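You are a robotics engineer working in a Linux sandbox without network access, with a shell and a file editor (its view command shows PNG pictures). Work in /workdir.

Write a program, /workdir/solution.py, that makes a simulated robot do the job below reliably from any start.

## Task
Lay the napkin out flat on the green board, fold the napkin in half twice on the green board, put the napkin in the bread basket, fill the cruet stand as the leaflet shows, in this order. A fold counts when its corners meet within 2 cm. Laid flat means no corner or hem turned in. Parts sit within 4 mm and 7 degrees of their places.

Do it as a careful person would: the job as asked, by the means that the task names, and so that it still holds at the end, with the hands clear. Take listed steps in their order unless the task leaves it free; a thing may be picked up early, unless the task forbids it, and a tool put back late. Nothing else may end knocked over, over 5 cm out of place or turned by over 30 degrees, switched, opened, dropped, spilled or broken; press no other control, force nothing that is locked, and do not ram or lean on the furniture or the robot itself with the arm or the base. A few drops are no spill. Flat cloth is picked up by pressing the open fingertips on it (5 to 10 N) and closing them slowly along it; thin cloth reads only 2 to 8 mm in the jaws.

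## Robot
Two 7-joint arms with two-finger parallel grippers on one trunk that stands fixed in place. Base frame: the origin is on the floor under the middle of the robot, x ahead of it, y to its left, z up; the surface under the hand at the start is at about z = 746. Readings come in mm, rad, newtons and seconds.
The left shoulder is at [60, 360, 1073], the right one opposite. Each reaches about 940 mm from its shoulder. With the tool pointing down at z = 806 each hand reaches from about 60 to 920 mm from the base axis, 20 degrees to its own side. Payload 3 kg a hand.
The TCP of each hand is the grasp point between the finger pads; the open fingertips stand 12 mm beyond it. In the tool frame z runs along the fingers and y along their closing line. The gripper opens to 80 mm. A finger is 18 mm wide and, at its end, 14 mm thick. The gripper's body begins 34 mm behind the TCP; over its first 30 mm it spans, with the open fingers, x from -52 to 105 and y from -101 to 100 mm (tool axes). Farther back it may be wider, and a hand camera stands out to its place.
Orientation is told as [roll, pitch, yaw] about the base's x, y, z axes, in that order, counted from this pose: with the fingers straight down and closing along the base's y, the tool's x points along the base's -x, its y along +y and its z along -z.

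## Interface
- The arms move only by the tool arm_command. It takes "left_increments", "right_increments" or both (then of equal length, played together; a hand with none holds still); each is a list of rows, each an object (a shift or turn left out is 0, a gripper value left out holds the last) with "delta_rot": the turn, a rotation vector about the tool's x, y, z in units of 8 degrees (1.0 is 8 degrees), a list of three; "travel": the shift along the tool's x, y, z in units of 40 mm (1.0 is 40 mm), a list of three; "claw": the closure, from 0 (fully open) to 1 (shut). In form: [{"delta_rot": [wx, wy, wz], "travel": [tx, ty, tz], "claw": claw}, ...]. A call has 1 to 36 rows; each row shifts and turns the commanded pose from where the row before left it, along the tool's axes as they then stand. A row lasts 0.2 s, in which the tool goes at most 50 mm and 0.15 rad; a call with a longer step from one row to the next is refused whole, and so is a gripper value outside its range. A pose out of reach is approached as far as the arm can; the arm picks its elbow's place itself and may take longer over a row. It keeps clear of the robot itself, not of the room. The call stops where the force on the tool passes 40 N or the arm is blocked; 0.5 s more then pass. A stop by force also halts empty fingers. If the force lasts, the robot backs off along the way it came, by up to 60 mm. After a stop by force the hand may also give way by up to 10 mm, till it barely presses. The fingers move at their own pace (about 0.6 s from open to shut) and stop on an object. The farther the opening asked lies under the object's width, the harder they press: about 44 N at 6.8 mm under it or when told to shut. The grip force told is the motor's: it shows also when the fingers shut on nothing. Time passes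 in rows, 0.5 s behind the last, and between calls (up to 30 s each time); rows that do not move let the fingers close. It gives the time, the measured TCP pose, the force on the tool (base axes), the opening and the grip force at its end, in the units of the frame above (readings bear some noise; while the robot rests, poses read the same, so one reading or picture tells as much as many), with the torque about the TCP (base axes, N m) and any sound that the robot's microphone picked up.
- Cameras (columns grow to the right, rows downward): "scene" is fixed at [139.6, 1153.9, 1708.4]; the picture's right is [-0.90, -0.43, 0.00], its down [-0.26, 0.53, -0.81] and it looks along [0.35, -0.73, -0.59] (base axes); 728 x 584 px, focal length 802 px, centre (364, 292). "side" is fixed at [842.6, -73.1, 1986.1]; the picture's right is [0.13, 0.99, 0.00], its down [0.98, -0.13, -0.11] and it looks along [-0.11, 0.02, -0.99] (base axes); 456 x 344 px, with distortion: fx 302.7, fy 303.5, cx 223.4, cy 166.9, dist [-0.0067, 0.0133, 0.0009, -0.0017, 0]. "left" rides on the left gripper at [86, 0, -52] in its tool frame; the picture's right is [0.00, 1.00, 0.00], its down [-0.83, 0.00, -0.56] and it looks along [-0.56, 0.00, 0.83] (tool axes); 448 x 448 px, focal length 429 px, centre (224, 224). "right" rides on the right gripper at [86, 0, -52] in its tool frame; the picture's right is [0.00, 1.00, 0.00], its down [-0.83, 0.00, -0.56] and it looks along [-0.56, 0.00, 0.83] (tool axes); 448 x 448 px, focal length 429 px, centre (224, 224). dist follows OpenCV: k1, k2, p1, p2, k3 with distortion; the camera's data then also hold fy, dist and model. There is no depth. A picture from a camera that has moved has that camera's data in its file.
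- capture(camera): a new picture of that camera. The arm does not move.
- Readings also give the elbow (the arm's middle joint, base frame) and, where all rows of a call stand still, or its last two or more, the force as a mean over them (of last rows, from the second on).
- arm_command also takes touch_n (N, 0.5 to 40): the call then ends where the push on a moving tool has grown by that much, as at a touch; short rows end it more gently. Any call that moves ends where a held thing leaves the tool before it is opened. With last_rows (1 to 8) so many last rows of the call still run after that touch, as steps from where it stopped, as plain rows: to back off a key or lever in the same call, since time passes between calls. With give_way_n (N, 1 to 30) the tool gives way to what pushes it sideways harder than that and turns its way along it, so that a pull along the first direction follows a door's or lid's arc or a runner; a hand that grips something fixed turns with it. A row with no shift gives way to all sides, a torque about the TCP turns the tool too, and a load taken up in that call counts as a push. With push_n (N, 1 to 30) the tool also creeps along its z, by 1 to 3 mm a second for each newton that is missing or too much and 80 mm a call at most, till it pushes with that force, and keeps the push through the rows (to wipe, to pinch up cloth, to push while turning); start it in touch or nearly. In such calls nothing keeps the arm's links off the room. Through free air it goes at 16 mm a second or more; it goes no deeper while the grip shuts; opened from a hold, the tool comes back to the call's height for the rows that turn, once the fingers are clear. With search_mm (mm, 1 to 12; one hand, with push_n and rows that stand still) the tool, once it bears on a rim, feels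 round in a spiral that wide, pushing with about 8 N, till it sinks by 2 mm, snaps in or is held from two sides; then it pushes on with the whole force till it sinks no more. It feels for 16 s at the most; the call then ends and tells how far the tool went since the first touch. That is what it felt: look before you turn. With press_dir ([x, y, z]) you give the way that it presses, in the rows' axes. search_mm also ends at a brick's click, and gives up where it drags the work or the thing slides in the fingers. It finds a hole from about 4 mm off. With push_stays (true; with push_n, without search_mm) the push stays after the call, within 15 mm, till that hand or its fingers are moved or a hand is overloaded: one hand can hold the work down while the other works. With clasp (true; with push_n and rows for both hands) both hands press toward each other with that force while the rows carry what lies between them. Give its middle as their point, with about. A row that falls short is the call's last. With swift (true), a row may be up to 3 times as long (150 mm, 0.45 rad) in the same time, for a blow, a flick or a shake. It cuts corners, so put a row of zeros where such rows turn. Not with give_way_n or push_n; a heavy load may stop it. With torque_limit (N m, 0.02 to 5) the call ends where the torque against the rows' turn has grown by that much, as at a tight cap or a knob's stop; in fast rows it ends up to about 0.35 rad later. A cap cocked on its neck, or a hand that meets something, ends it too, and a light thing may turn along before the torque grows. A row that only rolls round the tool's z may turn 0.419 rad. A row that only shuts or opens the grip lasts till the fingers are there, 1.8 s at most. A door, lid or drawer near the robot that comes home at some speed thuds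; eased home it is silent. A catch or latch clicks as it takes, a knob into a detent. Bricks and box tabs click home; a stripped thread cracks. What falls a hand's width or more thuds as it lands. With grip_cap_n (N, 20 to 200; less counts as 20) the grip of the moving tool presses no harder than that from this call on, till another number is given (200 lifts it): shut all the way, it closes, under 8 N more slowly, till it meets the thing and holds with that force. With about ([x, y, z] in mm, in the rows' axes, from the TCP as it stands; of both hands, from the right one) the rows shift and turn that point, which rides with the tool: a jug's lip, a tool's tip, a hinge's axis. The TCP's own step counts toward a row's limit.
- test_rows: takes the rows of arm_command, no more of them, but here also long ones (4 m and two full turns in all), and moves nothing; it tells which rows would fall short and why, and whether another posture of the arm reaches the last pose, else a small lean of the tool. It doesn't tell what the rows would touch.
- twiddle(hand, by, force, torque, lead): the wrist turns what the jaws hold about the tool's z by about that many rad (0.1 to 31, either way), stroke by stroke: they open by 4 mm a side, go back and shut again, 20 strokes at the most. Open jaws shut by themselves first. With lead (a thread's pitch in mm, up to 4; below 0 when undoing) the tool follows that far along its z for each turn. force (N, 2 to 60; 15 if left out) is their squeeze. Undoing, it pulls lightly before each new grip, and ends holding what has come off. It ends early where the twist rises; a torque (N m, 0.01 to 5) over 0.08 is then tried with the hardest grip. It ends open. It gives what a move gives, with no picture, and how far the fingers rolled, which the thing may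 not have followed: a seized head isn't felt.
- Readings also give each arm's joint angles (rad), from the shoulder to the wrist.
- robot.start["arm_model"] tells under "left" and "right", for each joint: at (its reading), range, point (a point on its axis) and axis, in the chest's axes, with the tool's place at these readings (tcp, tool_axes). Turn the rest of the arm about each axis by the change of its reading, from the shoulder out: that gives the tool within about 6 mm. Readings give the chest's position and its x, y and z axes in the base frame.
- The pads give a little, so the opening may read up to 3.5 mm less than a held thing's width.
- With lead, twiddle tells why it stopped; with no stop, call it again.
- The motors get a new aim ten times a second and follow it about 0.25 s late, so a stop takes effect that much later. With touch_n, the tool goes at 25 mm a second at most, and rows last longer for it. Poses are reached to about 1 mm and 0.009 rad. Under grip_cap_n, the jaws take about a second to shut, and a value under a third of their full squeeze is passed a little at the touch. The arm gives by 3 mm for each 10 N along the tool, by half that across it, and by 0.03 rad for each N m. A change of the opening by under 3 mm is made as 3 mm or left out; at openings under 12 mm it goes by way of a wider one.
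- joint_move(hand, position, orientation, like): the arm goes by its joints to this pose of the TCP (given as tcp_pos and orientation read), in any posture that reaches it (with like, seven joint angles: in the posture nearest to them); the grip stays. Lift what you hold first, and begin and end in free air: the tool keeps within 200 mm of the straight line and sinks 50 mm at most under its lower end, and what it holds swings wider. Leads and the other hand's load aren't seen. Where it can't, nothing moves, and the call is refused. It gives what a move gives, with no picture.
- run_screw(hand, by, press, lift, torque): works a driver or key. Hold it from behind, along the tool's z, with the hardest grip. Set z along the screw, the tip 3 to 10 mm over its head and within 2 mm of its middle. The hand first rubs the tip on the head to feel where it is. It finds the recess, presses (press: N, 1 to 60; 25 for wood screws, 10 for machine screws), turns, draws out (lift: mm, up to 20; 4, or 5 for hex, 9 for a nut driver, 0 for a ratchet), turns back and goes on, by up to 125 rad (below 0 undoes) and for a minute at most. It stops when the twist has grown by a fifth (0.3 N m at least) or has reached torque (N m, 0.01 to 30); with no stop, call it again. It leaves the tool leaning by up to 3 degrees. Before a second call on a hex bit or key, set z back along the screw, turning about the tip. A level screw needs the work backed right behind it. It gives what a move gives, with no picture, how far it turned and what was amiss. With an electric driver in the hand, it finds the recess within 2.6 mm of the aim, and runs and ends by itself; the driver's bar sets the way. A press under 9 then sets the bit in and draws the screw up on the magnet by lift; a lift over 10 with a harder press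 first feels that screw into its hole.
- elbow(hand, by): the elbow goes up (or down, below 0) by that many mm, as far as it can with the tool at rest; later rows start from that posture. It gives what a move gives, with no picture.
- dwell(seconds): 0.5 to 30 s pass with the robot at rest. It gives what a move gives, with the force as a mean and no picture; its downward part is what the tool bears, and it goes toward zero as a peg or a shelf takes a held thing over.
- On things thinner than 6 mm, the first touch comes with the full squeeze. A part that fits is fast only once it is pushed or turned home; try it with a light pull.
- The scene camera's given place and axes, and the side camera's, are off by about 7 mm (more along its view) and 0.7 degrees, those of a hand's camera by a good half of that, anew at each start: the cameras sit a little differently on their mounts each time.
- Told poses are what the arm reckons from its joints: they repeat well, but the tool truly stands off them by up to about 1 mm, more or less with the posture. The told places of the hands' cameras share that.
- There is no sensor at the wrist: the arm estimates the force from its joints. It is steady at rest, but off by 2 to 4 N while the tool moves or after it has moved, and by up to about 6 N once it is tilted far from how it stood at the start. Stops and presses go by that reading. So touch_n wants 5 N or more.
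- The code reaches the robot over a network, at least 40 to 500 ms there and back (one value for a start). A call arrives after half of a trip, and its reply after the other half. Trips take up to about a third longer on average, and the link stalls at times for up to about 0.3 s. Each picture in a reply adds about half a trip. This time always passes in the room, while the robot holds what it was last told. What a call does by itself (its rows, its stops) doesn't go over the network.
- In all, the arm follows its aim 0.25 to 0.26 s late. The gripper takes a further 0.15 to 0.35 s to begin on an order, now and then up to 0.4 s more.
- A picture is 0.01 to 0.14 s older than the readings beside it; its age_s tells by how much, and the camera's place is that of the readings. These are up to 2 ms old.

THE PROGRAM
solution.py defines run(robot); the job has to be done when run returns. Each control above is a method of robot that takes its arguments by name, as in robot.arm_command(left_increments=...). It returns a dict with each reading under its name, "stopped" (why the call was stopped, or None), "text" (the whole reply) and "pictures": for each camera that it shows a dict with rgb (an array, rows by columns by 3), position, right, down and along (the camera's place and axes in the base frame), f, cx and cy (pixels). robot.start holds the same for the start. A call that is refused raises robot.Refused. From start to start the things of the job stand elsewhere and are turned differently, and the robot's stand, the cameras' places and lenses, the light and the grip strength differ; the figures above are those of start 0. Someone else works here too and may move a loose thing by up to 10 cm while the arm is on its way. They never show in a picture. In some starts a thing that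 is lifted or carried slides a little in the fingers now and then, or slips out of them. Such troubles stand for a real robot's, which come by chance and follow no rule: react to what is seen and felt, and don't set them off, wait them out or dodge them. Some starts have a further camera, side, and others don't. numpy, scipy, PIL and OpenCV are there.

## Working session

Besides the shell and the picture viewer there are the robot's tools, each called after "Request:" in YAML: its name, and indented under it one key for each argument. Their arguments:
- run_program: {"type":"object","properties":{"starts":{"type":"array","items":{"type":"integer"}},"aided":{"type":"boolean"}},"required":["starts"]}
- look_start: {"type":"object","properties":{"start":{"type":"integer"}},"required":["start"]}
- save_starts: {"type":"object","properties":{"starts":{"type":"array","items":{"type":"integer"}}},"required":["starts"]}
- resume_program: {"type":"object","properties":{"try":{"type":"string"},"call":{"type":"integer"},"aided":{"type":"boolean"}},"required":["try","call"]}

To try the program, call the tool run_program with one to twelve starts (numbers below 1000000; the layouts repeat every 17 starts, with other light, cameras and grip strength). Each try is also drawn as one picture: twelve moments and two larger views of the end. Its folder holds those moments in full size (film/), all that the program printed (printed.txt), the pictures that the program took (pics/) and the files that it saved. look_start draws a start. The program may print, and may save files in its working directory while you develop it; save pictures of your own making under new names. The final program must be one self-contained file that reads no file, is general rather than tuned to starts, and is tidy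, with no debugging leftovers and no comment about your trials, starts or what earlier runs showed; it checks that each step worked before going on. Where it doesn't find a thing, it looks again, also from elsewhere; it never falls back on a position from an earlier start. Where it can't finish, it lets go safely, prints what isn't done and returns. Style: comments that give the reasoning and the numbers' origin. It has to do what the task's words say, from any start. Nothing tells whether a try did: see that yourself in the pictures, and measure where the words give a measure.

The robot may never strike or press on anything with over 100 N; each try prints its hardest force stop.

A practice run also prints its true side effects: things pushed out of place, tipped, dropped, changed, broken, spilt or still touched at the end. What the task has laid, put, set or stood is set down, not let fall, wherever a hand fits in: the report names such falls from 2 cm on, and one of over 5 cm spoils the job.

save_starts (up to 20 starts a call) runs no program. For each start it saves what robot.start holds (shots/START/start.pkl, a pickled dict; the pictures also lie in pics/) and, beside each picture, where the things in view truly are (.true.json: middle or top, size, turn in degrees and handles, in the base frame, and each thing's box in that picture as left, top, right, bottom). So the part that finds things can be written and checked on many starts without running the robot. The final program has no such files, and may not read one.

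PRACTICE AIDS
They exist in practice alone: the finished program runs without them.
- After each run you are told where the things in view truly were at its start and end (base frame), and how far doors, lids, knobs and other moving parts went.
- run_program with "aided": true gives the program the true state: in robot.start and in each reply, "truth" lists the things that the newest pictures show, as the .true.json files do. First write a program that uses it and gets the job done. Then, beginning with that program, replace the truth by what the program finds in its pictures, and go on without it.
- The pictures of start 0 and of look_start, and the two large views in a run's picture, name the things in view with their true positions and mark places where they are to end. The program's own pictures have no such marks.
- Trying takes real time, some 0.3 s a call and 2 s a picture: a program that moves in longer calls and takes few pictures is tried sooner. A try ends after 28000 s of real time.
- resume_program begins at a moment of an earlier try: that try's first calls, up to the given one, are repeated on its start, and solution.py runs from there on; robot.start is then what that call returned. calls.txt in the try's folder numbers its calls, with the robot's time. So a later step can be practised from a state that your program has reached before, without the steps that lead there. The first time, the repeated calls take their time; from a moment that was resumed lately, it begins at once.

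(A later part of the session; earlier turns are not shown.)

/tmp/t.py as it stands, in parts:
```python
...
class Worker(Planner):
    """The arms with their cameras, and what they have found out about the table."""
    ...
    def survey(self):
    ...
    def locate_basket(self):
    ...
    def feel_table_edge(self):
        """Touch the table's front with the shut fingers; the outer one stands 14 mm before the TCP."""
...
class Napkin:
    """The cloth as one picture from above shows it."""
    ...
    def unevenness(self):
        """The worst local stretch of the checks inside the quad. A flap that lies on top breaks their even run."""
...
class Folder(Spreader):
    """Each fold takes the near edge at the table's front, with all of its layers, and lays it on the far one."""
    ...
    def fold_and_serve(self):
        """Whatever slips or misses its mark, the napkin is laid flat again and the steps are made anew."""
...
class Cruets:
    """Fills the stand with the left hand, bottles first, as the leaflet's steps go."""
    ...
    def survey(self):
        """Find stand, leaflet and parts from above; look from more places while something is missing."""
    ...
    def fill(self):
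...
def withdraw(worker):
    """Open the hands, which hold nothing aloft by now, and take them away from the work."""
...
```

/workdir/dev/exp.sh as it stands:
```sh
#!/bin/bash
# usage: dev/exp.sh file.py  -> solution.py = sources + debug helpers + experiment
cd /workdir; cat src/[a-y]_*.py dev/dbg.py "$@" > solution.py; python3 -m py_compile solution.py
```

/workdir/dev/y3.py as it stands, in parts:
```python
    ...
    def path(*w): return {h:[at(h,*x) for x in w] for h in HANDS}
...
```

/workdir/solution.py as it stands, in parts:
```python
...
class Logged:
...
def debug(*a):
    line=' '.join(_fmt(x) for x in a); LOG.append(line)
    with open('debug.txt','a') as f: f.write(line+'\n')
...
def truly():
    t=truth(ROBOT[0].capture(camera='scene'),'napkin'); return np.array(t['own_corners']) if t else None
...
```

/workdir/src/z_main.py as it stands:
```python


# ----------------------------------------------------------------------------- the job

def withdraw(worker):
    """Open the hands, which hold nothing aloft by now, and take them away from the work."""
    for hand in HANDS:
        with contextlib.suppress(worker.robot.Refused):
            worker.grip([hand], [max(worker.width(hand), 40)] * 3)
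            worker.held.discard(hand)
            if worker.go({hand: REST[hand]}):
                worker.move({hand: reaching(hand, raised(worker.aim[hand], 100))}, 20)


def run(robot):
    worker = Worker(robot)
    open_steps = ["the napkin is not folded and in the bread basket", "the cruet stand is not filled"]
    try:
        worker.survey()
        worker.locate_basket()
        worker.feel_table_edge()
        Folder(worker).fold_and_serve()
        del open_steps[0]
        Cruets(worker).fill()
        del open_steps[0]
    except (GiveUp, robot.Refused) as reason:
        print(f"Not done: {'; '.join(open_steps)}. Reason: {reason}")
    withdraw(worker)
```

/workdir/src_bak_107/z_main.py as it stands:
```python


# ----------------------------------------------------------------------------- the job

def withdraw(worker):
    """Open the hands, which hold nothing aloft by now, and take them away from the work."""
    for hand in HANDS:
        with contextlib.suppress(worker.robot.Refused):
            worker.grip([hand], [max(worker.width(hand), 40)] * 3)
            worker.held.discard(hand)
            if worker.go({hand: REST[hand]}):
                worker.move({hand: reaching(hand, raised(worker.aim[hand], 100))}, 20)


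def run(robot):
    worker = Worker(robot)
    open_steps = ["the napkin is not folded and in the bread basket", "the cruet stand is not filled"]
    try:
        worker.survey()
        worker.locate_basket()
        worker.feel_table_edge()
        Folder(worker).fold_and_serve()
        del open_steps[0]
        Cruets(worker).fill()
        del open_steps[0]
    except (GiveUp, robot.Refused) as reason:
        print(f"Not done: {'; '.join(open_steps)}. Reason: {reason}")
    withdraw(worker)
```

```bash
cd /workdir && cat src/a_motion.py src/c_body.py src/d_room.py
```

```text
import contextlib
import copy
import functools
import itertools
import math

import cv2
import numpy as np
from scipy import ndimage, optimize, signal
from scipy.spatial.transform import Rotation

HANDS = ("left", "right")
OUTWARD = {"left": 1, "right": -1}


class GiveUp(Exception):
    """A step cannot be finished."""


def other_hand(hand):
    return HANDS[hand == "left"]


def unit(v):
    v = np.asarray(v, float)
    return v / max(np.linalg.norm(v), 1e-9)


def heading(degrees):
    return np.array([math.cos(math.radians(degrees)), math.sin(math.radians(degrees))])


def bearing(v):
    return math.degrees(math.atan2(v[1], v[0]))


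def wrap(degrees, period=360.0):
    return (degrees + period / 2) % period - period / 2


def norm(v):
    return float(np.linalg.norm(v))


# ----------------------------------------------------------------------------- poses
# A pose is (x, y, z, yaw, lean_x, lean_y) in mm and degrees. The tool is turned by yaw
# about the vertical and then tipped so that its fingers point along the lean vector.
# Yaw is never wrapped, so a straight blend of two poses stays inside the wrist's range.

TOOL_DOWN = np.diag([-1.0, 1.0, -1.0])


def pose(xy, z, yaw=0.0, lean=(0.0, 0.0)):
    return np.array([xy[0], xy[1], z, yaw, lean[0], lean[1]], float)


def raised(p, dz):
    return p + [0, 0, dz, 0, 0, 0]


def blend(path, at):
    """Poses between the waypoints of a path; whole numbers are the waypoints themselves."""
    return np.column_stack([np.interp(at, np.arange(len(path)), column) for column in np.transpose(path)])


def axes(p):
    """The tool's axes as columns, for one pose or for an array of poses."""
    p = np.asarray(p, float)
    zero = np.zeros_like(p[..., 0])
    tip = Rotation.from_rotvec(np.stack([p[..., 5], -p[..., 4], zero], -1), degrees=True)
    turn = Rotation.from_rotvec(np.stack([zero, zero, p[..., 3]], -1), degrees=True)
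    return (tip * turn).as_matrix() @ TOOL_DOWN


def pose_from(position, tool_axes, near_yaw):
    z = tool_axes[:, 2]
    lean = unit(z[:2]) * math.degrees(math.atan2(norm(z[:2]), -z[2]))
    turn = axes(pose((0, 0), 0, 0, lean)).T @ tool_axes
    yaw = -math.degrees(math.atan2(turn[1, 0], turn[0, 0]))
    return pose(position, position[2], near_yaw + wrap(yaw - near_yaw), lean)


class Arms:
    """Turns waypoints into rows and keeps track of where the hands were sent."""

    def __init__(self, robot):
        self.robot = robot
        self.now = robot.start
        self.aim = {}
        for hand in HANDS:
            shoulder, *_, wrist = self.now[hand + "_joint angles"]
            self.aim[hand] = pose((0, 0), 0, math.degrees(wrist - shoulder) * (1 if hand == "left" else -1))
            self.aim[hand] = self.at(hand)

    def tool_axes(self, hand):
        return Rotation.from_euler("xyz", self.now[hand + "_orientation"]).as_matrix() @ TOOL_DOWN

    def at(self, hand):
        return pose_from(self.now[hand + "_tcp_pos"], self.tool_axes(hand), self.aim[hand][3])

    def width(self, hand):
        return self.now[hand + "_grip_width"]

    def force(self, hand):
        return np.array(self.now[hand + "_ft_force"], float)

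    def send(self, rows, **options):
        self.now = self.robot.arm_command(**{h + "_increments": r for h, r in rows.items()}, **options)
        return self.now["stopped"]

    def resync(self, hand):
        """After a stop the commanded pose is unknown: the arm gives 0.3 mm per N along the tool."""
        self.aim[hand] = raised(self.at(hand), -0.3 * max(self.force(hand)[2], 0.0))

    def move(self, paths, step=45.0, opening=None, **options):
        """Play one waypoint or a list of them for each hand, in step. Returns why it stopped, or None.

        The opening is one value, or a list with one for the start and one for each waypoint."""
        paths = {h: np.vstack([self.aim[h], p]) for h, p in paths.items()}
        legs = np.array([np.diff(p, axis=0) for p in paths.values()])
        turn = np.abs(legs[..., 3]) + np.linalg.norm(legs[..., 4:], axis=-1)
        # A row may turn 8.6 degrees; slow moves turn more slowly too.
        cost = np.maximum(np.linalg.norm(legs[..., :3], axis=-1) / step, turn / min(8.0, 2 + step / 5)).max(0)
        if np.all(np.abs(legs[..., [0, 1, 2, 4, 5]]) < 1e-6) and step >= 45:
            cost = turn.max(0) / 22
        stations = np.r_[0, np.cumsum(np.maximum(cost, 1e-6))]
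        times = np.linspace(0, stations[-1], math.ceil(stations[-1] - 1e-9) + 1)
        # The jaws follow their orders about 0.3 s later than the arm does, so they get them a row and a half sooner.
        claws = [{}] * len(times) if opening is None else [
            {"claw": 1 - w / 80} for w in np.interp(times + 1.5, stations, np.broadcast_to(opening, len(stations)))]
        tracks, rows = {}, {}
        for hand, path in paths.items():
            track = blend(path, np.interp(times, stations, np.arange(len(path))))
            frames = axes(track)
            back = frames[:-1].transpose(0, 2, 1)
            shifts = np.einsum("nij,nj->ni", back, np.diff(track[:, :3], axis=0)) / 40
            turns = Rotation.from_matrix(back @ frames[1:]).as_rotvec(degrees=True) / 8
            tracks[hand] = track
            rows[hand] = [{"travel": s.tolist(), "delta_rot": t.tolist(), **c} for s, t, c in zip(shifts, turns, claws[1:])]
        for first in range(0, len(times) - 1, 36):
            stopped = self.send({h: r[first:first + 36] for h, r in rows.items()}, **options)
            for hand, track in tracks.items():
                self.aim[hand] = track[min(first + 36, len(times) - 1)]
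                miss = self.at(hand) - self.aim[hand]
                if norm(miss[:3]) > 12 or norm(miss[3:]) > 4:
                    stopped = stopped or f"the {hand} hand fell short by {norm(miss[:3]):.0f} mm"
            for hand in tracks:
                miss = self.at(hand) - self.aim[hand]
                if stopped or "push_n" in options:
                    self.resync(hand)
                elif norm(self.force(hand)) < 4.5 and (norm(miss[:3]) > 1.6 or norm(miss[3:]) > 0.8):
                    self.aim[hand] = self.at(hand)
            if stopped:
                return stopped
        return None

    def grip(self, hands, openings, **options):
        """Drive the jaws through a list of openings (mm) with the tools at rest."""
        stopped = self.send({h: [{"claw": 1 - w / 80} for w in openings] for h in hands}, **options)
        if stopped or "push_n" in options:
            for hand in hands:
                self.resync(hand)
        return stopped

    def wait(self, seconds):
        self.now = self.robot.dwell(seconds=seconds)


# ----------------------------------------------------------------------------- reach and clearance

SHOULDER = {"left": np.array([60.0, 360.0, 1073.0]), "right": np.array([60.0, -360.0, 1073.0])}
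ARM_SPAN = 719.0        # shoulder to wrist centre with the arm straight, from the arm model
ARM_FOLDED = 230.0      # the same with the elbow 5 degrees from its end
WRIST_BACK = 207.0      # the wrist centre lies this far behind the TCP ...
WRIST_ASIDE = 88.0      # ... and this far off the tool's axis, toward the shoulder
# Joint 7 turns from -209 to 119 degrees (mirrored on the right); 15 degrees are kept in hand.
YAW_RANGE = {"left": (-194.0, 104.0), "right": (-104.0, 194.0)}


def wrist_centres(hand, poses):
    z = axes(poses)[..., 2]
    on_axis = poses[..., :3] - WRIST_BACK * z
    home = SHOULDER[hand] - on_axis
    home -= z * (home * z).sum(-1, keepdims=True)
    return on_axis + WRIST_ASIDE * home / np.linalg.norm(home, axis=-1, keepdims=True)


def reach_left(hand, poses):
    """How many mm of reach are to spare at each pose; none at all where the wrist cannot turn that far."""
    poses = np.asarray(poses, float)
    arm = wrist_centres(hand, poses) - SHOULDER[hand]
    turn = poses[..., 3] - np.degrees(np.arctan2(arm[..., 1], arm[..., 0]))
    low, high = YAW_RANGE[hand]
    far = np.linalg.norm(arm, axis=-1)
    spare = np.minimum(ARM_SPAN - far, far - ARM_FOLDED)
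    return np.where((turn < low) | (turn > high), -1000.0, spare)


def box_points(x, y, z, pitch):
    """Points on the faces of a box given by its three ranges."""
    ticks = [np.linspace(a, b, max(2, math.ceil(abs(b - a) / pitch) + 1)) for a, b in (x, y, z)]
    grid = np.stack(np.meshgrid(*ticks, indexing="ij"), -1)
    inner = np.zeros(grid.shape[:3], bool)
    inner[1:-1, 1:-1, 1:-1] = True
    return grid[~inner]


def finger_points(opening):
    """The pads are 18 x 14 mm; toward the body the fingers bend outward by 12 mm."""
    half = opening / 2
    finger = np.vstack([box_points((-9, 9), (half, half + 14), (-6, 12), 6),
                        box_points((-10, 10), (half + 10, half + 20), (-15, -15), 6),
                        box_points((-11, 11), (half + 12, half + 26), (-34, -24), 8)])
    return np.vstack([finger, finger * [1, -1, 1]])


def body_points():
    """The gripper behind the fingers, as measured in pictures of one hand taken by the other."""
    around = np.array([heading(a) for a in range(0, 360, 20)])
    parts = [box_points((-20, 20), (-102, 102), (-62, -34), 10),
             box_points((-27, 27), (-102, 102), (-122, -76), 16),
             box_points((-52, -25), (-16, 16), (-90, -54), 10),
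             box_points((76, 110), (-16, 16), (-93, -58), 11)]
    parts += [box_points((x, x), (-8, 8), (-122 + 0.45 * x, -106 + 0.45 * x), 16) for x in range(30, 80, 10)]
    parts += [np.column_stack([around * radius, np.full(len(around), z)])
              for radius, z in ((46, -120), (90, -125), (90, -155), (46, -190), (60, -230), (60, -300))]
    return np.vstack(parts)


BODY = body_points()


def hand_points(poses, points):
    poses = np.asarray(poses, float)
    return poses[..., None, :3] + points @ np.swapaxes(axes(poses), -1, -2)


def arm_points(hand, p):
    """A coarse outline of hand, wrist and forearm, as centres and radii of balls."""
    tool = np.array([[0, y, z] for y in (-75, -25, 25, 75) for z in (-55, -95)] +
                    [[0, 0, -5], [93, 0, -75], [-35, 0, -72], [0, 0, -150], [0, 0, -210], [0, 0, -260]], float)
    radii = [33] * 8 + [30, 25, 25, 85, 55, 55] + [85, 70, 70]
    wrist = wrist_centres(hand, p)
    elbow = (wrist + SHOULDER[hand]) / 2 + [0, 0, 180]
    forearm = [wrist + (elbow - wrist) * k for k in (0, 0.3, 0.6)]
    return np.vstack([hand_points(p, tool), forearm]), np.array(radii, float)


def gap_between_arms(left, right):
    (a, ra), (b, rb) = arm_points("left", left), arm_points("right", right)
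    return float((np.linalg.norm(a[:, None] - b[None], axis=-1) - ra[:, None] - rb[None]).min())


# ----------------------------------------------------------------------------- obstacles and paths

BOARD_Z = 746.0             # the top of the board, as the task gives it
TABLE_Z = BOARD_Z - 6       # the board is 6 mm thick
REST = {"left": pose((360, 500), 1090), "right": pose((360, -500), 1090)}
ELBOW_UP = [0.0, 0.0, 0.0, 2.1, 0.0, 1.06, 0.0]     # joint angles of an arm that lies in one upright plane


def rotation(degrees):
    return np.column_stack([heading(degrees), heading(degrees + 90)])


def swung_up(hand, p, z):
    """The pose turned about the shoulder till it is at a height."""
    arm = p[:3] - SHOULDER[hand]
    angle = math.asin((z - SHOULDER[hand][2]) / norm(arm)) - math.asin(arm[2] / norm(arm))
    turn = Rotation.from_rotvec(unit(np.cross(arm, (0, 0, 1))) * angle)
    return pose_from(SHOULDER[hand] + turn.apply(arm), turn.as_matrix() @ axes(p), p[3])


def outside(*excess):
    """Signed distance from a solid, given by how far each of its bounds is passed."""
    return np.sqrt(sum(np.maximum(e, 0) ** 2 for e in excess)) + np.minimum(np.maximum.reduce(excess), 0)


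class Block:
    """An upright box that stands on the table."""

    def __init__(self, centre, yaw, half, top):
        self.centre, self.yaw, self.half, self.top = np.array(centre, float), yaw, np.array(half, float), top

    def local(self, points):
        return (np.asarray(points, float)[..., :2] - self.centre) @ rotation(self.yaw)

    def world(self, local):
        return self.centre + np.asarray(local, float) @ rotation(self.yaw).T

    def covers(self, xy, margin=0.0):
        return np.all(np.abs(self.local(xy)) < self.half + margin, -1)

    def corners(self):
        return self.world(self.half * [[1, 1], [-1, 1], [-1, -1], [1, -1]])

    def distance(self, points):
        beyond = np.abs(self.local(points)) - self.half
        return outside(beyond[..., 0], beyond[..., 1], points[..., 2] - self.top)


class Basket(Block):
    """An open box with walls 15 mm thick."""

    def distance(self, points):
        beyond = (np.abs(self.local(points)) - self.half).max(-1)
        return outside(beyond, -15 - beyond, points[..., 2] - self.top)


class Post:
    """An upright cylinder that stands on the table."""

    def __init__(self, centre, radius, top):
        self.centre, self.radius, self.top = np.array(centre, float), radius, top

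    def distance(self, points):
        return outside(np.linalg.norm(points[..., :2] - self.centre, axis=-1) - self.radius, points[..., 2] - self.top)


class Leaflet:
    """The leaflet, 265 mm high, leans back by 27 degrees from its foot. It stands behind the board's left half."""

    def __init__(self, board, gap=0.0, turn=0.0):
        self.foot = Block(board.world((board.half[0] + gap, 310)), board.yaw + turn, (0, 0), TABLE_Z)

    def distance(self, points):
        ahead, aside = np.moveaxis(self.foot.local(points), -1, 0)
        face = (points[..., 2] - TABLE_Z) * math.sin(0.45) - ahead * math.cos(0.45)
        return outside(face, -350 - aside, points[..., 2] - (TABLE_Z + 270))


class Planner(Arms):
    """Arms that find their way round what stands on the table, and round each other."""

    def __init__(self, robot):
        super().__init__(robot)
        self.obstacles = []
        self.load = np.zeros((0, 3))    # outline of what is carried, in the tool's axes
        self.held = set()               # the hands that hold the cloth

    def clearance(self, poses, opening, obstacles=None):
        """The least gap between the hand and the room, for each pose. Fingertips may touch the table."""
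        points = hand_points(poses, np.vstack([BODY, self.load, finger_points(opening)]))
        gap = points[..., :len(BODY) + len(self.load), 2].min(-1) - BOARD_Z
        for obstacle in self.obstacles if obstacles is None else obstacles:
            gap = np.minimum(gap, obstacle.distance(points).min(-1))
        return gap

    def passable(self, paths, opening, start=None):
        tracks = {}
        for hand in HANDS:
            path = np.vstack([(start or self.aim)[hand], *paths.get(hand, [])])
            tracks[hand] = blend(path, np.linspace(0, len(path) - 1, 43))
            if hand in paths:
                gap = self.clearance(tracks[hand], max(opening or 0, self.width(hand)))
                reach = reach_left(hand, tracks[hand])
                if gap.min() < min(15, gap[0] - 1, gap[-1] - 1) or reach.min() < min(5, reach[0] - 1, reach[-1] - 1):
                    return False
        gap = [gap_between_arms(*pair) for pair in zip(tracks["left"][::3], tracks["right"][::3])]
        return min(gap) >= min(10 if self.held else 20, gap[0] - 1, max(gap[-1] - 1, 0))

    def route(self, goals, opening):
        """The lowest clear way to the goals: straight, in a bow round the shoulder, or up, across and down."""
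        ways = [{hand: [goal] for hand, goal in goals.items()}]
        for near in (0.5, 0.8, 0.2):
            ways.append({h: [self.aim[h] + (goal - self.aim[h]) * near + [130, 0, 0, 0, 0, 0], goal] for h, goal in goals.items()})
        # The high ways are drawn in toward the rest if the reach is short.
        for pull, height in itertools.product((0.0, 0.12, 0.3), (850, 920, 990, 1060, 1130)):
            ways.append({})
            for hand, goal in goals.items():
                ends = [raised(p, max(0.0, height - p[2])) for p in (self.aim[hand], goal)]
                for end in ends:
                    end[:2] += pull * (REST[hand][:2] - end[:2])
                ways[-1][hand] = ends + [goal]
        return next((way for way in ways if self.passable(way, opening)), None)

    def lift_elbow(self, hand):
        """The elbow wanders aside as the tool turns, into the other arm's way. Joints 2 and 3 tell how far."""
        joints = self.now[hand + "_joint angles"]
        if abs(math.sin(joints[1]) * math.sin(joints[2])) > 0.17:
            self.now = self.robot.elbow(hand=hand, by=300)

    def wound_up(self, hand):
        """Passing the upright, the upper arm may wind round by half a turn, and so may the forearm while the wrist is straight.

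        Either brings joints near their ends. It is put right once the hand is empty."""
        _, _, upper_arm, _, forearm, wrist, _ = self.now[hand + "_joint angles"]
        empty = hand not in self.held and not len(self.load)
        return empty and (abs(upper_arm) > 1.3 or abs(forearm) > 2.75 or wrist < -0.25)

    def unwind(self, hand):
        """A move by the joints strays from its line, so it is made only high above everything."""
        for goal in (self.aim[hand], REST[hand]):
            if self.wound_up(hand) and goal[2] > 1080:
                if way := self.route({hand: goal}, None):
                    self.move(way)
                if self.at(hand)[2] < 1000:
                    self.move({hand: raised(self.aim[hand], 1060 - self.aim[hand][2])}, 25)
                # A wrist at its end stop bars even that; then the arm is swung up as a whole.
                if self.at(hand)[2] < 1000 and self.passable({hand: [swung_up(hand, self.aim[hand], 1060)]}, None):
                    self.move({hand: [swung_up(hand, self.aim[hand], z) for z in np.linspace(self.aim[hand][2], 1060, 5)[1:]]}, 25)
                if self.at(hand)[2] > 1000 and gap_between_arms(self.at("left"), self.at("right")) > 30:
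                    with contextlib.suppress(self.robot.Refused):
                        angles = Rotation.from_matrix(axes(goal) @ TOOL_DOWN).as_euler("xyz")
                        self.now = self.robot.joint_move(hand=hand, position=goal[:3].tolist(), orientation=angles.tolist(), like=ELBOW_UP)
                        self.aim[hand] = goal.copy()
                debug("unwind", hand, goal, self.now[hand + "_joint angles"], self.at(hand) - goal)

    def go(self, goals, opening=None, step=45.0):
        """Travel through free air. An empty hand that is in the way goes to its rest first."""
        for _ in range(2):
            for hand in goals:
                self.unwind(hand)
            way = self.route(goals, opening)
            for hand in sorted(set(HANDS) - set(self.held), key=lambda h: (h in goals, h)):
                if way is None and (aside := self.route({hand: REST[hand]}, None)) and not self.move(aside, step):
                    way = self.route(goals, opening)
            stopped = "no clear way" if way is None else self.move(way, step, opening)
            if not any(map(self.wound_up, goals)):
                break
        for hand in goals:
            self.lift_elbow(hand)
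        return stopped
```

```bash
cd /workdir && cat > dev/w1.py <<'E'
LIMIT=1050
class Late(Exception): pass
def run(robot):
    robot=Logged(robot,0); ROBOT.append(robot); A=Worker(robot); old=A.picture; limit=[LIMIT]
    def picture(h):
        if A.now['time']>limit[0]: raise Late()
        return old(h)
    A.picture=picture
    A.survey(); debug('MOUNTS',{h:m for h,m in A.mounts.items()},A.board.centre,A.board.yaw)
    A.locate_basket(); A.feel_table_edge(); C=Folder(A)
    pickle.dump((A.mounts,A.board.centre,A.board.yaw,A.basket.centre,A.basket.yaw,A.table_edge),open('cal.pkl','wb'))
    try:
        C.fold_and_serve(); debug('SERVED',A.now['time'],'#%d'%robot.n)
    except (GiveUp,Late) as e:
        debug('GIVEUP',repr(e))
    limit[0]=1500
    try:
        Cruets(A).fill(); debug('FILLED',A.now['time'])
    except (GiveUp,Late) as e: debug('GIVEUP',repr(e)); return
    withdraw(A); debug('END',truly())
E
dev/exp.sh src/z_main.py dev/w1.py && python dev/tidy.py /tmp/t.py && python dev/names.py /tmp/t.py && tail -5 solution.py && python - <<'E'
import sys,pickle,glob,json,numpy as np
sys.path.insert(0,'/workdir')
import solution as S
# smoke test of unevenness(near)
class P:
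    def at(self,img,pts): return np.sin(pts[...,0]*np.pi/14.7)+np.sin(pts[...,1]*np.pi/14.7)
n=S.Napkin.__new__(S.Napkin); n.plan=P(); n.pink=None; n.__dict__['quad']=np.array([[167,167],[0,167],[0,0],[167,0.]])
print(n.unevenness(), n.unevenness((0,0),70), n.unevenness((900,0),70))
E
```

```text
2184 lines, longest 165
undefined set()
unused []
attrs undefined set()
    limit[0]=1500
    try:
        Cruets(A).fill(); debug('FILLED',A.now['time'])
    except (GiveUp,Late) as e: debug('GIVEUP',repr(e)); return
    withdraw(A); debug('END',truly())Traceback (most recent call last):
  File "<stdin>", line 8, in <module>
  File "/workdir/solution.py", line 868, in unevenness
    return np.hypot(*slips)[np.linalg.norm(points[5:-4, 5:-4] - near, axis=-1) < within].max(initial=0) / 2 * CHECK / math.pi
           ~~~~~~~~~~~~~~~~^^^^^^^^^^^^^^^^^^^^^^^^^^^^^^^^^^^^^^^^^^^^^^^^^^^^^^^^^^^^^
IndexError: boolean index did not match indexed array along axis 0; size of axis is 2 but size of corresponding boolean axis is 68
```

```bash
cd /workdir && sed -i 's/return np.hypot(\*slips)\[np.linalg.norm/return np.hypot(*slips)[:, np.linalg.norm/' src/f_napkin.py && dev/exp.sh src/z_main.py dev/w1.py && python - <<'E'
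import sys,pickle,glob,json,numpy as np
sys.path.insert(0,'/workdir')
import solution as S
class P:
    def at(self,img,pts): return np.sin(pts[...,0]*np.pi/14.7+(pts[...,0]>120)*2)+np.sin(pts[...,1]*np.pi/14.7)
n=S.Napkin.__new__(S.Napkin); n.plan=P(); n.pink=None; n.__dict__['quad']=np.array([[167,167],[0,167],[0,0],[167,0.]])
print(n.unevenness(), n.unevenness((0,0),70), n.unevenness((900,0),70),n.unevenness((167,0),70))
E
```

```text
0.7602888553494147 0.0787527400441052 0.0 0.7316791865428077
```

Request:
run_program:
  starts: [114,115,116,117,118,119,120,121,122,123,124,125]
  aided: true

```text
start 114: the program ran to its end; ended at 1276 s after 519 calls; force stops 0; side effects: none; picture: runs/108_start114/film.png
truly, at the start (base frame, mm): napkin middle [489.0, -336.0, 758.0], its own corners [[531.0, -300.0, 740.0], [577.0, -351.0, 777.0], [482.0, -399.0, 741.0], [403.0, -240.0, 746.0]], 34% lying open; green board top [545.0, 40.0, 746.0], turned 90.0 degrees; bread basket top [848.0, -286.0, 745.0], turned -88.0 degrees; cruet stand middle [665.0, 361.0, 796.0], turned -85.0 degrees; oil cruet middle [540.0, 432.0, 810.0], turned 86.0 degrees; chilli oil bottle middle [466.0, 408.0, 789.0], turned 167.0 degrees; vinegar cruet middle [604.0, 533.0, 810.0], turned -31.0 degrees; salt shaker middle [392.0, 269.0, 773.0], turned 162.0 degrees; toothpick holder middle [472.0, 266.0, 771.0], turned 77.0 degrees; pepper shaker middle [456.0, 340.0, 773.0], turned -64.0 degrees; cruet stand leaflet middle [861.0, 413.0, 873.0], turned -91.0 degrees; bread basket middle [848.0, -286.0, 760.0], turned -88.0 degrees
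truly, at the end (base frame, mm): napkin middle [843.0, -280.0, 747.0], its own corners [[770.0, -201.0, 747.0], [766.0, -200.0, 750.0], [764.0, -203.0, 750.0], [769.0, -202.0, 747.0]], 27% lying open; green board top [545.0, 40.0, 746.0], turned 90.0 degrees; bread basket top [848.0, -286.0, 745.0], turned -88.0 degrees; cruet stand middle [665.0, 361.0, 796.0], turned -85.0 degrees; oil cruet middle [689.0, 419.0, 818.0], turned 80.0 degrees; chilli oil bottle middle [700.0, 364.0, 797.0], turned -168.0 degrees; vinegar cruet middle [699.0, 308.0, 818.0], turned -55.0 degrees; salt shaker middle [628.0, 412.0, 781.0], turned -72.0 degrees; toothpick holder middle [633.0, 357.0, 779.0], turned -54.0 degrees; pepper shaker middle [639.0, 305.0, 781.0], turned -160.0 degrees

start 115: the program ran to its end; ended at 1528 s after 642 calls; force stops 0; side effects: none; picture: runs/108_start115/film.png
truly, at the start (base frame, mm): napkin middle [546.0, -238.0, 755.0], its own corners [[583.0, -183.0, 741.0], [628.0, -329.0, 741.0], [531.0, -365.0, 741.0], [430.0, -168.0, 741.0]], 36% lying open; green board top [595.0, 90.0, 746.0], turned 90.0 degrees; bread basket top [823.0, -303.0, 745.0], turned -77.0 degrees; cruet stand middle [701.0, 412.0, 796.0], turned -15.0 degrees; oil cruet middle [441.0, 413.0, 810.0], turned -151.0 degrees; chilli oil bottle middle [775.0, 554.0, 789.0], turned -111.0 degrees; vinegar cruet middle [550.0, 389.0, 810.0], turned -152.0 degrees; salt shaker middle [478.0, 319.0, 773.0], turned 144.0 degrees; toothpick holder middle [390.0, 322.0, 771.0], turned -107.0 degrees; pepper shaker middle [565.0, 469.0, 773.0], turned 9.0 degrees; cruet stand leaflet middle [935.0, 445.0, 873.0], turned -90.0 degrees
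truly, at the end (base frame, mm): napkin middle [575.0, 51.0, 753.0], its own corners [[488.0, 195.0, 747.0], [752.0, 198.0, 759.0], [535.0, -28.0, 775.0], [431.0, -43.0, 753.0]], 61% lying open; green board top [595.0, 90.0, 746.0], turned 90.0 degrees; bread basket top [823.0, -303.0, 745.0], turned -77.0 degrees; cruet stand middle [701.0, 412.0, 796.0], turned -15.0 degrees; oil cruet middle [654.0, 455.0, 818.0], turned -126.0 degrees; chilli oil bottle middle [710.0, 448.0, 797.0], turned 135.0 degrees; vinegar cruet middle [762.0, 425.0, 818.0], turned -68.0 degrees; salt shaker middle [478.0, 319.0, 773.0], turned 144.0 degrees; toothpick holder middle [390.0, 322.0, 771.0], turned -107.0 degrees; pepper shaker middle [565.0, 469.0, 773.0], turned 9.0 degrees

start 116: the program ran to its end; ended at 1406 s after 597 calls; force stops 0; side effects: none; picture: runs/108_start116/film.png
truly, at the start (base frame, mm): napkin middle [523.0, -334.0, 756.0], its own corners [[582.0, -331.0, 740.0], [606.0, -362.0, 765.0], [470.0, -474.0, 741.0], [446.0, -245.0, 741.0]], 35% lying open; green board top [595.0, 40.0, 746.0], turned 90.0 degrees; bread basket top [860.0, -314.0, 745.0], turned -104.0 degrees; cruet stand middle [758.0, 388.0, 796.0], turned 88.0 degrees; oil cruet middle [506.0, 338.0, 810.0], turned 131.0 degrees; chilli oil bottle middle [643.0, 533.0, 789.0], turned 83.0 degrees; vinegar cruet middle [619.0, 464.0, 810.0], turned -40.0 degrees; salt shaker middle [520.0, 435.0, 773.0], turned 130.0 degrees; toothpick holder middle [592.0, 322.0, 771.0], turned -116.0 degrees; pepper shaker middle [458.0, 436.0, 773.0], turned -139.0 degrees; cruet stand leaflet middle [947.0, 326.0, 873.0], turned -90.0 degrees
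truly, at the end (base frame, mm): napkin middle [500.0, 3.0, 747.0], its own corners [[335.0, 79.0, 736.0], [333.0, 84.0, 735.0], [666.0, 85.0, 747.0], [661.0, 81.0, 748.0]], 50% lying open; green board top [595.0, 40.0, 746.0], turned 90.0 degrees; bread basket top [860.0, -314.0, 745.0], turned -104.0 degrees; cruet stand middle [758.0, 388.0, 796.0], turned 88.0 degrees; oil cruet middle [726.0, 334.0, 818.0], turned 82.0 degrees; chilli oil bottle middle [722.0, 389.0, 797.0], turned 148.0 degrees; vinegar cruet middle [730.0, 444.0, 818.0], turned -88.0 degrees; salt shaker middle [788.0, 333.0, 781.0], turned 88.0 degrees; toothpick holder middle [791.0, 387.0, 779.0], turned -145.0 degrees; pepper shaker middle [793.0, 441.0, 781.0], turned -55.0 degrees

start 117: the program ran to its end; ended at 907 s after 406 calls; force stops 0; side effects: none; picture: runs/108_start117/film.png
truly, at the start (base frame, mm): napkin middle [520.0, -363.0, 755.0], its own corners [[562.0, -326.0, 741.0], [614.0, -353.0, 763.0], [555.0, -494.0, 741.0], [395.0, -347.0, 741.0]], 33% lying open; green board top [595.0, -10.0, 746.0], turned 90.0 degrees; bread basket top [873.0, -367.0, 745.0], turned -100.0 degrees; cruet stand middle [697.0, 329.0, 796.0], turned 1.0 degrees; oil cruet middle [412.0, 257.0, 810.0], turned -17.0 degrees; chilli oil bottle middle [529.0, 242.0, 789.0], turned -90.0 degrees; vinegar cruet middle [598.0, 461.0, 810.0], turned -171.0 degrees; salt shaker middle [535.0, 468.0, 773.0], turned 83.0 degrees; toothpick holder middle [494.0, 321.0, 771.0], turned 10.0 degrees; pepper shaker middle [569.0, 346.0, 773.0], turned -65.0 degrees; bread basket middle [873.0, -367.0, 760.0], turned -100.0 degrees; cruet stand leaflet middle [901.0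, 221.0, 873.0], turned -89.0 degrees
truly, at the end (base frame, mm): napkin middle [862.0, -374.0, 747.0], its own corners [[781.0, -436.0, 765.0], [777.0, -437.0, 757.0], [774.0, -438.0, 756.0], [778.0, -437.0, 753.0]], 26% lying open; green board top [595.0, -10.0, 746.0], turned 90.0 degrees; bread basket top [873.0, -367.0, 745.0], turned -100.0 degrees; cruet stand middle [697.0, 329.0, 796.0], turned 1.0 degrees; oil cruet middle [640.0, 359.0, 818.0], turned 19.0 degrees; chilli oil bottle middle [696.0, 366.0, 797.0], turned -126.0 degrees; vinegar cruet middle [752.0, 359.0, 818.0], turned -151.0 degrees; salt shaker middle [643.0, 295.0, 781.0], turned -1.0 degrees; toothpick holder middle [696.0, 296.0, 779.0], turned -76.0 degrees; pepper shaker middle [751.0, 298.0, 781.0], turned -86.0 degrees

start 118: the program ran to its end; ended at 913 s after 432 calls; force stops 0; side effects: none; picture: runs/108_start118/film.png
truly, at the start (base frame, mm): napkin middle [571.0, -259.0, 756.0], its own corners [[596.0, -230.0, 741.0], [670.0, -297.0, 741.0], [579.0, -342.0, 741.0], [483.0, -182.0, 741.0]], 28% lying open; green board top [645.0, 90.0, 746.0], turned 90.0 degrees; bread basket top [896.0, -248.0, 745.0], turned -67.0 degrees; cruet stand middle [776.0, 441.0, 796.0], turned -65.0 degrees; oil cruet middle [616.0, 487.0, 810.0], turned -84.0 degrees; chilli oil bottle middle [486.0, 433.0, 789.0], turned -134.0 degrees; vinegar cruet middle [518.0, 325.0, 810.0], turned -37.0 degrees; salt shaker middle [595.0, 378.0, 773.0], turned 79.0 degrees; toothpick holder middle [441.0, 320.0, 771.0], turned 23.0 degrees; pepper shaker middle [642.0, 602.0, 773.0], turned -170.0 degrees; bread basket middle [896.0, -248.0, 760.0], turned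 -67.0 degrees
truly, at the end (base frame, mm): napkin middle [895.0, -265.0, 747.0], its own corners [[845.0, -360.0, 749.0], [847.0, -360.0, 749.0], [855.0, -363.0, 746.0], [854.0, -365.0, 746.0]], 27% lying open; green board top [645.0, 90.0, 746.0], turned 90.0 degrees; bread basket top [896.0, -248.0, 745.0], turned -67.0 degrees; cruet stand middle [776.0, 441.0, 796.0], turned -65.0 degrees; oil cruet middle [779.0, 505.0, 818.0], turned -107.0 degrees; chilli oil bottle middle [808.0, 456.0, 797.0], turned -80.0 degrees; vinegar cruet middle [827.0, 403.0, 818.0], turned -43.0 degrees; salt shaker middle [724.0, 477.0, 781.0], turned 97.0 degrees; toothpick holder middle [746.0, 427.0, 779.0], turned -109.0 degrees; pepper shaker middle [771.0, 379.0, 781.0], turned 118.0 degrees

start 119: the program ran to its end; ended at 810 s after 364 calls; force stops 0; side effects: none; picture: runs/108_start119/film.png
truly, at the start (base frame, mm): napkin middle [586.0, -309.0, 758.0], its own corners [[638.0, -295.0, 740.0], [674.0, -344.0, 762.0], [602.0, -392.0, 778.0], [512.0, -215.0, 741.0]], 29% lying open; green board top [645.0, 40.0, 746.0], turned 90.0 degrees; bread basket top [860.0, -352.0, 745.0], turned -89.0 degrees; cruet stand middle [739.0, 482.0, 796.0], turned -112.0 degrees; oil cruet middle [476.0, 279.0, 810.0], turned -132.0 degrees; chilli oil bottle middle [731.0, 284.0, 789.0], turned -150.0 degrees; vinegar cruet middle [606.0, 373.0, 810.0], turned -104.0 degrees; salt shaker middle [603.0, 552.0, 773.0], turned 129.0 degrees; toothpick holder middle [612.0, 479.0, 771.0], turned -154.0 degrees; pepper shaker middle [548.0, 302.0, 773.0], turned 99.0 degrees
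truly, at the end (base frame, mm): napkin middle [852.0, -343.0, 747.0], its own corners [[773.0, -272.0, 759.0], [771.0, -265.0, 748.0], [775.0, -267.0, 747.0], [774.0, -267.0, 746.0]], 26% lying open; green board top [645.0, 40.0, 746.0], turned 90.0 degrees; bread basket top [860.0, -352.0, 745.0], turned -89.0 degrees; cruet stand middle [739.0, 482.0, 796.0], turned -112.0 degrees; oil cruet middle [788.0, 523.0, 818.0], turned 114.0 degrees; chilli oil bottle middle [772.0, 469.0, 797.0], turned -96.0 degrees; vinegar cruet middle [746.0, 420.0, 818.0], turned -158.0 degrees; salt shaker middle [730.0, 544.0, 781.0], turned 111.0 degrees; toothpick holder middle [710.0, 494.0, 779.0], turned 158.0 degrees; pepper shaker middle [689.0, 445.0, 781.0], turned 158.0 degrees

start 120: the program ran to its end; ended at 854 s after 332 calls; force stops 0; side effects: none; picture: runs/108_start120/film.png
truly, at the start (base frame, mm): napkin middle [517.0, -332.0, 754.0], its own corners [[572.0, -309.0, 740.0], [622.0, -347.0, 741.0], [497.0, -435.0, 741.0], [394.0, -251.0, 741.0]], 38% lying open; green board top [595.0, -10.0, 746.0], turned 90.0 degrees; bread basket top [823.0, -386.0, 745.0], turned -80.0 degrees; cruet stand middle [721.0, 329.0, 796.0], turned -103.0 degrees; oil cruet middle [627.0, 480.0, 810.0], turned 80.0 degrees; chilli oil bottle middle [576.0, 228.0, 789.0], turned 62.0 degrees; vinegar cruet middle [504.0, 257.0, 810.0], turned 108.0 degrees; salt shaker middle [414.0, 334.0, 773.0], turned -135.0 degrees; toothpick holder middle [581.0, 392.0, 771.0], turned 175.0 degrees; pepper shaker middle [517.0, 369.0, 773.0], turned 29.0 degrees; cruet stand leaflet middle [940.0, 272.0, 873.0], turned -89.0 degrees
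truly, at the end (base frame, mm): napkin middle [837.0, -371.0, 751.0], its own corners [[892.0, -286.0, 757.0], [882.0, -283.0, 754.0], [899.0, -281.0, 759.0], [891.0, -283.0, 755.0]], 24% lying open; green board top [595.0, -10.0, 746.0], turned 90.0 degrees; bread basket top [823.0, -386.0, 745.0], turned -80.0 degrees; cruet stand middle [721.0, 329.0, 796.0], turned -103.0 degrees; oil cruet middle [763.0, 378.0, 818.0], turned 20.0 degrees; chilli oil bottle middle [755.0, 322.0, 797.0], turned 105.0 degrees; vinegar cruet middle [737.0, 269.0, 818.0], turned 62.0 degrees; salt shaker middle [702.0, 390.0, 781.0], turned -66.0 degrees; toothpick holder middle [690.0, 337.0, 779.0], turned -26.0 degrees; pepper shaker middle [677.0, 284.0, 781.0], turned 101.0 degrees

start 121: the program ran to its end; ended at 1501 s after 730 calls; force stops 0; side effects: pepper shaker is still touched; picture: runs/108_start121/film.png
truly, at the start (base frame, mm): napkin middle [582.0, -439.0, 754.0], its own corners [[635.0, -415.0, 741.0], [669.0, -494.0, 741.0], [516.0, -598.0, 741.0], [518.0, -307.0, 743.0]], 41% lying open; green board top [645.0, -60.0, 746.0], turned 90.0 degrees; bread basket top [864.0, -440.0, 745.0], turned -100.0 degrees; cruet stand middle [769.0, 334.0, 796.0], turned -94.0 degrees; oil cruet middle [607.0, 317.0, 810.0], turned 13.0 degrees; chilli oil bottle middle [558.0, 374.0, 789.0], turned -102.0 degrees; vinegar cruet middle [568.0, 180.0, 810.0], turned -47.0 degrees; salt shaker middle [675.0, 189.0, 773.0], turned -64.0 degrees; toothpick holder middle [649.0, 467.0, 771.0], turned 41.0 degrees; pepper shaker middle [465.0, 176.0, 773.0], turned -46.0 degrees; cruet stand leaflet middle [973.0, 258.0, 873.0], turned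 -90.0 degrees
truly, at the end (base frame, mm): napkin middle [659.0, -122.0, 749.0], its own corners [[788.0, 60.0, 747.0], [473.0, -5.0, 756.0], [552.0, -330.0, 741.0], [722.0, -226.0, 750.0]], 82% lying open; green board top [645.0, -60.0, 746.0], turned 90.0 degrees; bread basket top [864.0, -440.0, 745.0], turned -100.0 degrees; cruet stand middle [769.0, 334.0, 796.0], turned -94.0 degrees; oil cruet middle [804.0, 388.0, 818.0], turned -17.0 degrees; chilli oil bottle middle [805.0, 332.0, 797.0], turned -90.0 degrees; vinegar cruet middle [795.0, 277.0, 818.0], turned -83.0 degrees; salt shaker middle [742.0, 391.0, 781.0], turned -10.0 degrees; toothpick holder middle [738.0, 337.0, 779.0], turned -36.0 degrees; pepper shaker middle [734.0, 282.0, 907.0], turned 32.0 degrees; cruet stand leaflet middle [973.0, 258.0, 873.0], turned -90.0 degrees

start 122: the program ran to its end; ended at 1018 s after 449 calls; force stops 0; side effects: none; picture: runs/108_start122/film.png
truly, at the start (base frame, mm): napkin middle [575.0, -262.0, 759.0], its own corners [[617.0, -230.0, 740.0], [671.0, -297.0, 741.0], [622.0, -359.0, 741.0], [524.0, -200.0, 744.0]], 24% lying open; green board top [645.0, 90.0, 746.0], turned 90.0 degrees; bread basket top [871.0, -301.0, 745.0], turned -78.0 degrees; cruet stand middle [768.0, 439.0, 796.0], turned -4.0 degrees; oil cruet middle [602.0, 546.0, 810.0], turned 98.0 degrees; chilli oil bottle middle [603.0, 362.0, 789.0], turned 160.0 degrees; vinegar cruet middle [742.0, 582.0, 810.0], turned 174.0 degrees; salt shaker middle [548.0, 446.0, 773.0], turned 114.0 degrees; toothpick holder middle [535.0, 340.0, 771.0], turned -51.0 degrees; pepper shaker middle [664.0, 321.0, 773.0], turned -176.0 degrees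; bread basket middle [871.0, -301.0, 760.0], turned -78.0 degrees
truly, at the end (base frame, mm): napkin middle [865.0, -294.0, 747.0], its own corners [[775.0, -240.0, 749.0], [769.0, -239.0, 746.0], [771.0, -236.0, 746.0], [774.0, -234.0, 747.0]], 26% lying open; green board top [645.0, 90.0, 746.0], turned 90.0 degrees; bread basket top [871.0, -301.0, 745.0], turned -78.0 degrees; cruet stand middle [768.0, 439.0, 796.0], turned -4.0 degrees; oil cruet middle [713.0, 474.0, 818.0], turned 92.0 degrees; chilli oil bottle middle [771.0, 475.0, 797.0], turned -148.0 degrees; vinegar cruet middle [825.0, 465.0, 818.0], turned -149.0 degrees; salt shaker middle [712.0, 412.0, 781.0], turned 12.0 degrees; toothpick holder middle [766.0, 408.0, 779.0], turned -87.0 degrees; pepper shaker middle [818.0, 403.0, 781.0], turned -152.0 degrees

start 123: the program ran to its end; ended at 1362 s after 573 calls; force stops 0; side effects: none; picture: runs/108_start123/film.png
truly, at the start (base frame, mm): napkin middle [497.0, -403.0, 755.0], its own corners [[542.0, -359.0, 741.0], [592.0, -427.0, 747.0], [527.0, -515.0, 741.0], [419.0, -317.0, 741.0]], 31% lying open; green board top [545.0, -60.0, 746.0], turned 90.0 degrees; bread basket top [844.0, -408.0, 745.0], turned -91.0 degrees; cruet stand middle [630.0, 273.0, 796.0], turned -90.0 degrees; oil cruet middle [438.0, 336.0, 810.0], turned 83.0 degrees; chilli oil bottle middle [513.0, 284.0, 789.0], turned -121.0 degrees; vinegar cruet middle [620.0, 450.0, 810.0], turned -85.0 degrees; salt shaker middle [517.0, 190.0, 773.0], turned -171.0 degrees; toothpick holder middle [549.0, 451.0, 771.0], turned -160.0 degrees; pepper shaker middle [424.0, 243.0, 773.0], turned 43.0 degrees; cruet stand leaflet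 middle [865.0, 140.0, 873.0], turned -87.0 degrees; bread basket middle [844.0, -408.0, 760.0], turned -91.0 degrees
truly, at the end (base frame, mm): napkin middle [528.0, -101.0, 747.0], its own corners [[694.0, -270.0, 747.0], [364.0, -265.0, 752.0], [356.0, 62.0, 747.0], [679.0, 49.0, 758.0]], 99% lying open; green board top [545.0, -60.0, 746.0], turned 90.0 degrees; bread basket top [844.0, -408.0, 745.0], turned -91.0 degrees; cruet stand middle [630.0, 273.0, 796.0], turned -90.0 degrees; oil cruet middle [660.0, 330.0, 818.0], turned 40.0 degrees; chilli oil bottle middle [666.0, 272.0, 797.0], turned -126.0 degrees; vinegar cruet middle [661.0, 218.0, 818.0], turned -133.0 degrees; salt shaker middle [597.0, 327.0, 781.0], turned 147.0 degrees; toothpick holder middle [599.0, 273.0, 779.0], turned 56.0 degrees; pepper shaker middle [599.0, 220.0, 781.0], turned -59.0 degrees

start 124: the program ran to its end; ended at 718 s after 330 calls; force stops 0; side effects: none; picture: runs/108_start124/film.png
truly, at the start (base frame, mm): napkin middle [533.0, -399.0, 755.0], its own corners [[599.0, -341.0, 741.0], [636.0, -435.0, 742.0], [475.0, -535.0, 741.0], [452.0, -281.0, 742.0]], 38% lying open; green board top [595.0, -60.0, 746.0], turned 90.0 degrees; bread basket top [843.0, -439.0, 745.0], turned -100.0 degrees; cruet stand middle [727.0, 287.0, 796.0], turned -85.0 degrees; oil cruet middle [497.0, 211.0, 810.0], turned 88.0 degrees; chilli oil bottle middle [605.0, 260.0, 789.0], turned 158.0 degrees; vinegar cruet middle [721.0, 442.0, 810.0], turned -142.0 degrees; salt shaker middle [466.0, 275.0, 773.0], turned 173.0 degrees; toothpick holder middle [398.0, 177.0, 771.0], turned -162.0 degrees; pepper shaker middle [563.0, 457.0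, 773.0], turned -13.0 degrees; bread basket middle [843.0, -439.0, 760.0], turned -100.0 degrees
truly, at the end (base frame, mm): napkin middle [831.0, -449.0, 748.0], its own corners [[741.0, -509.0, 749.0], [747.0, -511.0, 749.0], [743.0, -511.0, 746.0], [745.0, -514.0, 746.0]], 26% lying open; green board top [595.0, -60.0, 746.0], turned 90.0 degrees; bread basket top [843.0, -439.0, 745.0], turned -100.0 degrees; cruet stand middle [727.0, 287.0, 796.0], turned -85.0 degrees; oil cruet middle [753.0, 346.0, 818.0], turned 52.0 degrees; chilli oil bottle middle [762.0, 291.0, 797.0], turned -178.0 degrees; vinegar cruet middle [761.0, 234.0, 818.0], turned -172.0 degrees; salt shaker middle [692.0, 338.0, 781.0], turned 179.0 degrees; toothpick holder middle [697.0, 285.0, 779.0], turned 107.0 degrees; pepper shaker middle [699.0, 230.0, 781.0], turned -103.0 degrees

start 125: the program crashed; ended at 22 s after 11 calls; force stops 0; side effects: none; picture: runs/108_start125/film.png
truly, at the start (base frame, mm): napkin middle [572.0, -436.0, 756.0], its own corners [[604.0, -389.0, 741.0], [674.0, -405.0, 747.0], [611.0, -571.0, 741.0], [443.0, -385.0, 741.0]], 35% lying open; green board top [645.0, -60.0, 746.0], turned 90.0 degrees; bread basket top [893.0, -405.0, 745.0], turned -80.0 degrees; cruet stand middle [755.0, 294.0, 796.0], turned -76.0 degrees; oil cruet middle [625.0, 177.0, 810.0], turned -66.0 degrees; chilli oil bottle middle [542.0, 223.0, 789.0], turned 163.0 degrees; vinegar cruet middle [625.0, 353.0, 810.0], turned 170.0 degrees; salt shaker middle [519.0, 303.0, 773.0], turned -25.0 degrees; toothpick holder middle [574.0, 410.0, 771.0], turned 1.0 degrees; pepper shaker middle [633.0, 268.0, 773.0], turned 71.0 degrees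; cruet stand leaflet middle [960.0, 218.0, 873.0], turned -89.0 degrees
truly, at the end (base frame, mm): napkin middle [572.0, -436.0, 756.0], its own corners [[604.0, -389.0, 741.0], [674.0, -405.0, 747.0], [611.0, -571.0, 741.0], [443.0, -385.0, 741.0]], 35% lying open; green board top [645.0, -60.0, 746.0], turned 90.0 degrees; bread basket top [893.0, -405.0, 745.0], turned -80.0 degrees; cruet stand middle [755.0, 294.0, 796.0], turned -76.0 degrees; oil cruet middle [625.0, 177.0, 810.0], turned -66.0 degrees; chilli oil bottle middle [542.0, 223.0, 789.0], turned 163.0 degrees; vinegar cruet middle [625.0, 353.0, 810.0], turned 170.0 degrees; salt shaker middle [519.0, 303.0, 773.0], turned -25.0 degrees; toothpick holder middle [574.0, 410.0, 771.0], turned 1.0 degrees; pepper shaker middle [633.0, 268.0, 773.0], turned 71.0 degrees
Traceback (most recent call last):
  File "solution.py", line 2288, in run
    A.survey(); debug('MOUNTS',{h:m for h,m in A.mounts.items()},A.board.centre,A.board.yaw)
    ~~~~~~~~^^
  File "solution.py", line 712, in survey
    self.board = self.find_board()
                 ~~~~~~~~~~~~~~~^^
  File "solution.py", line 709, in find_board
    raise GiveUp("no green board is to be seen")
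<run_path>.GiveUp: no green board is to be seen
```

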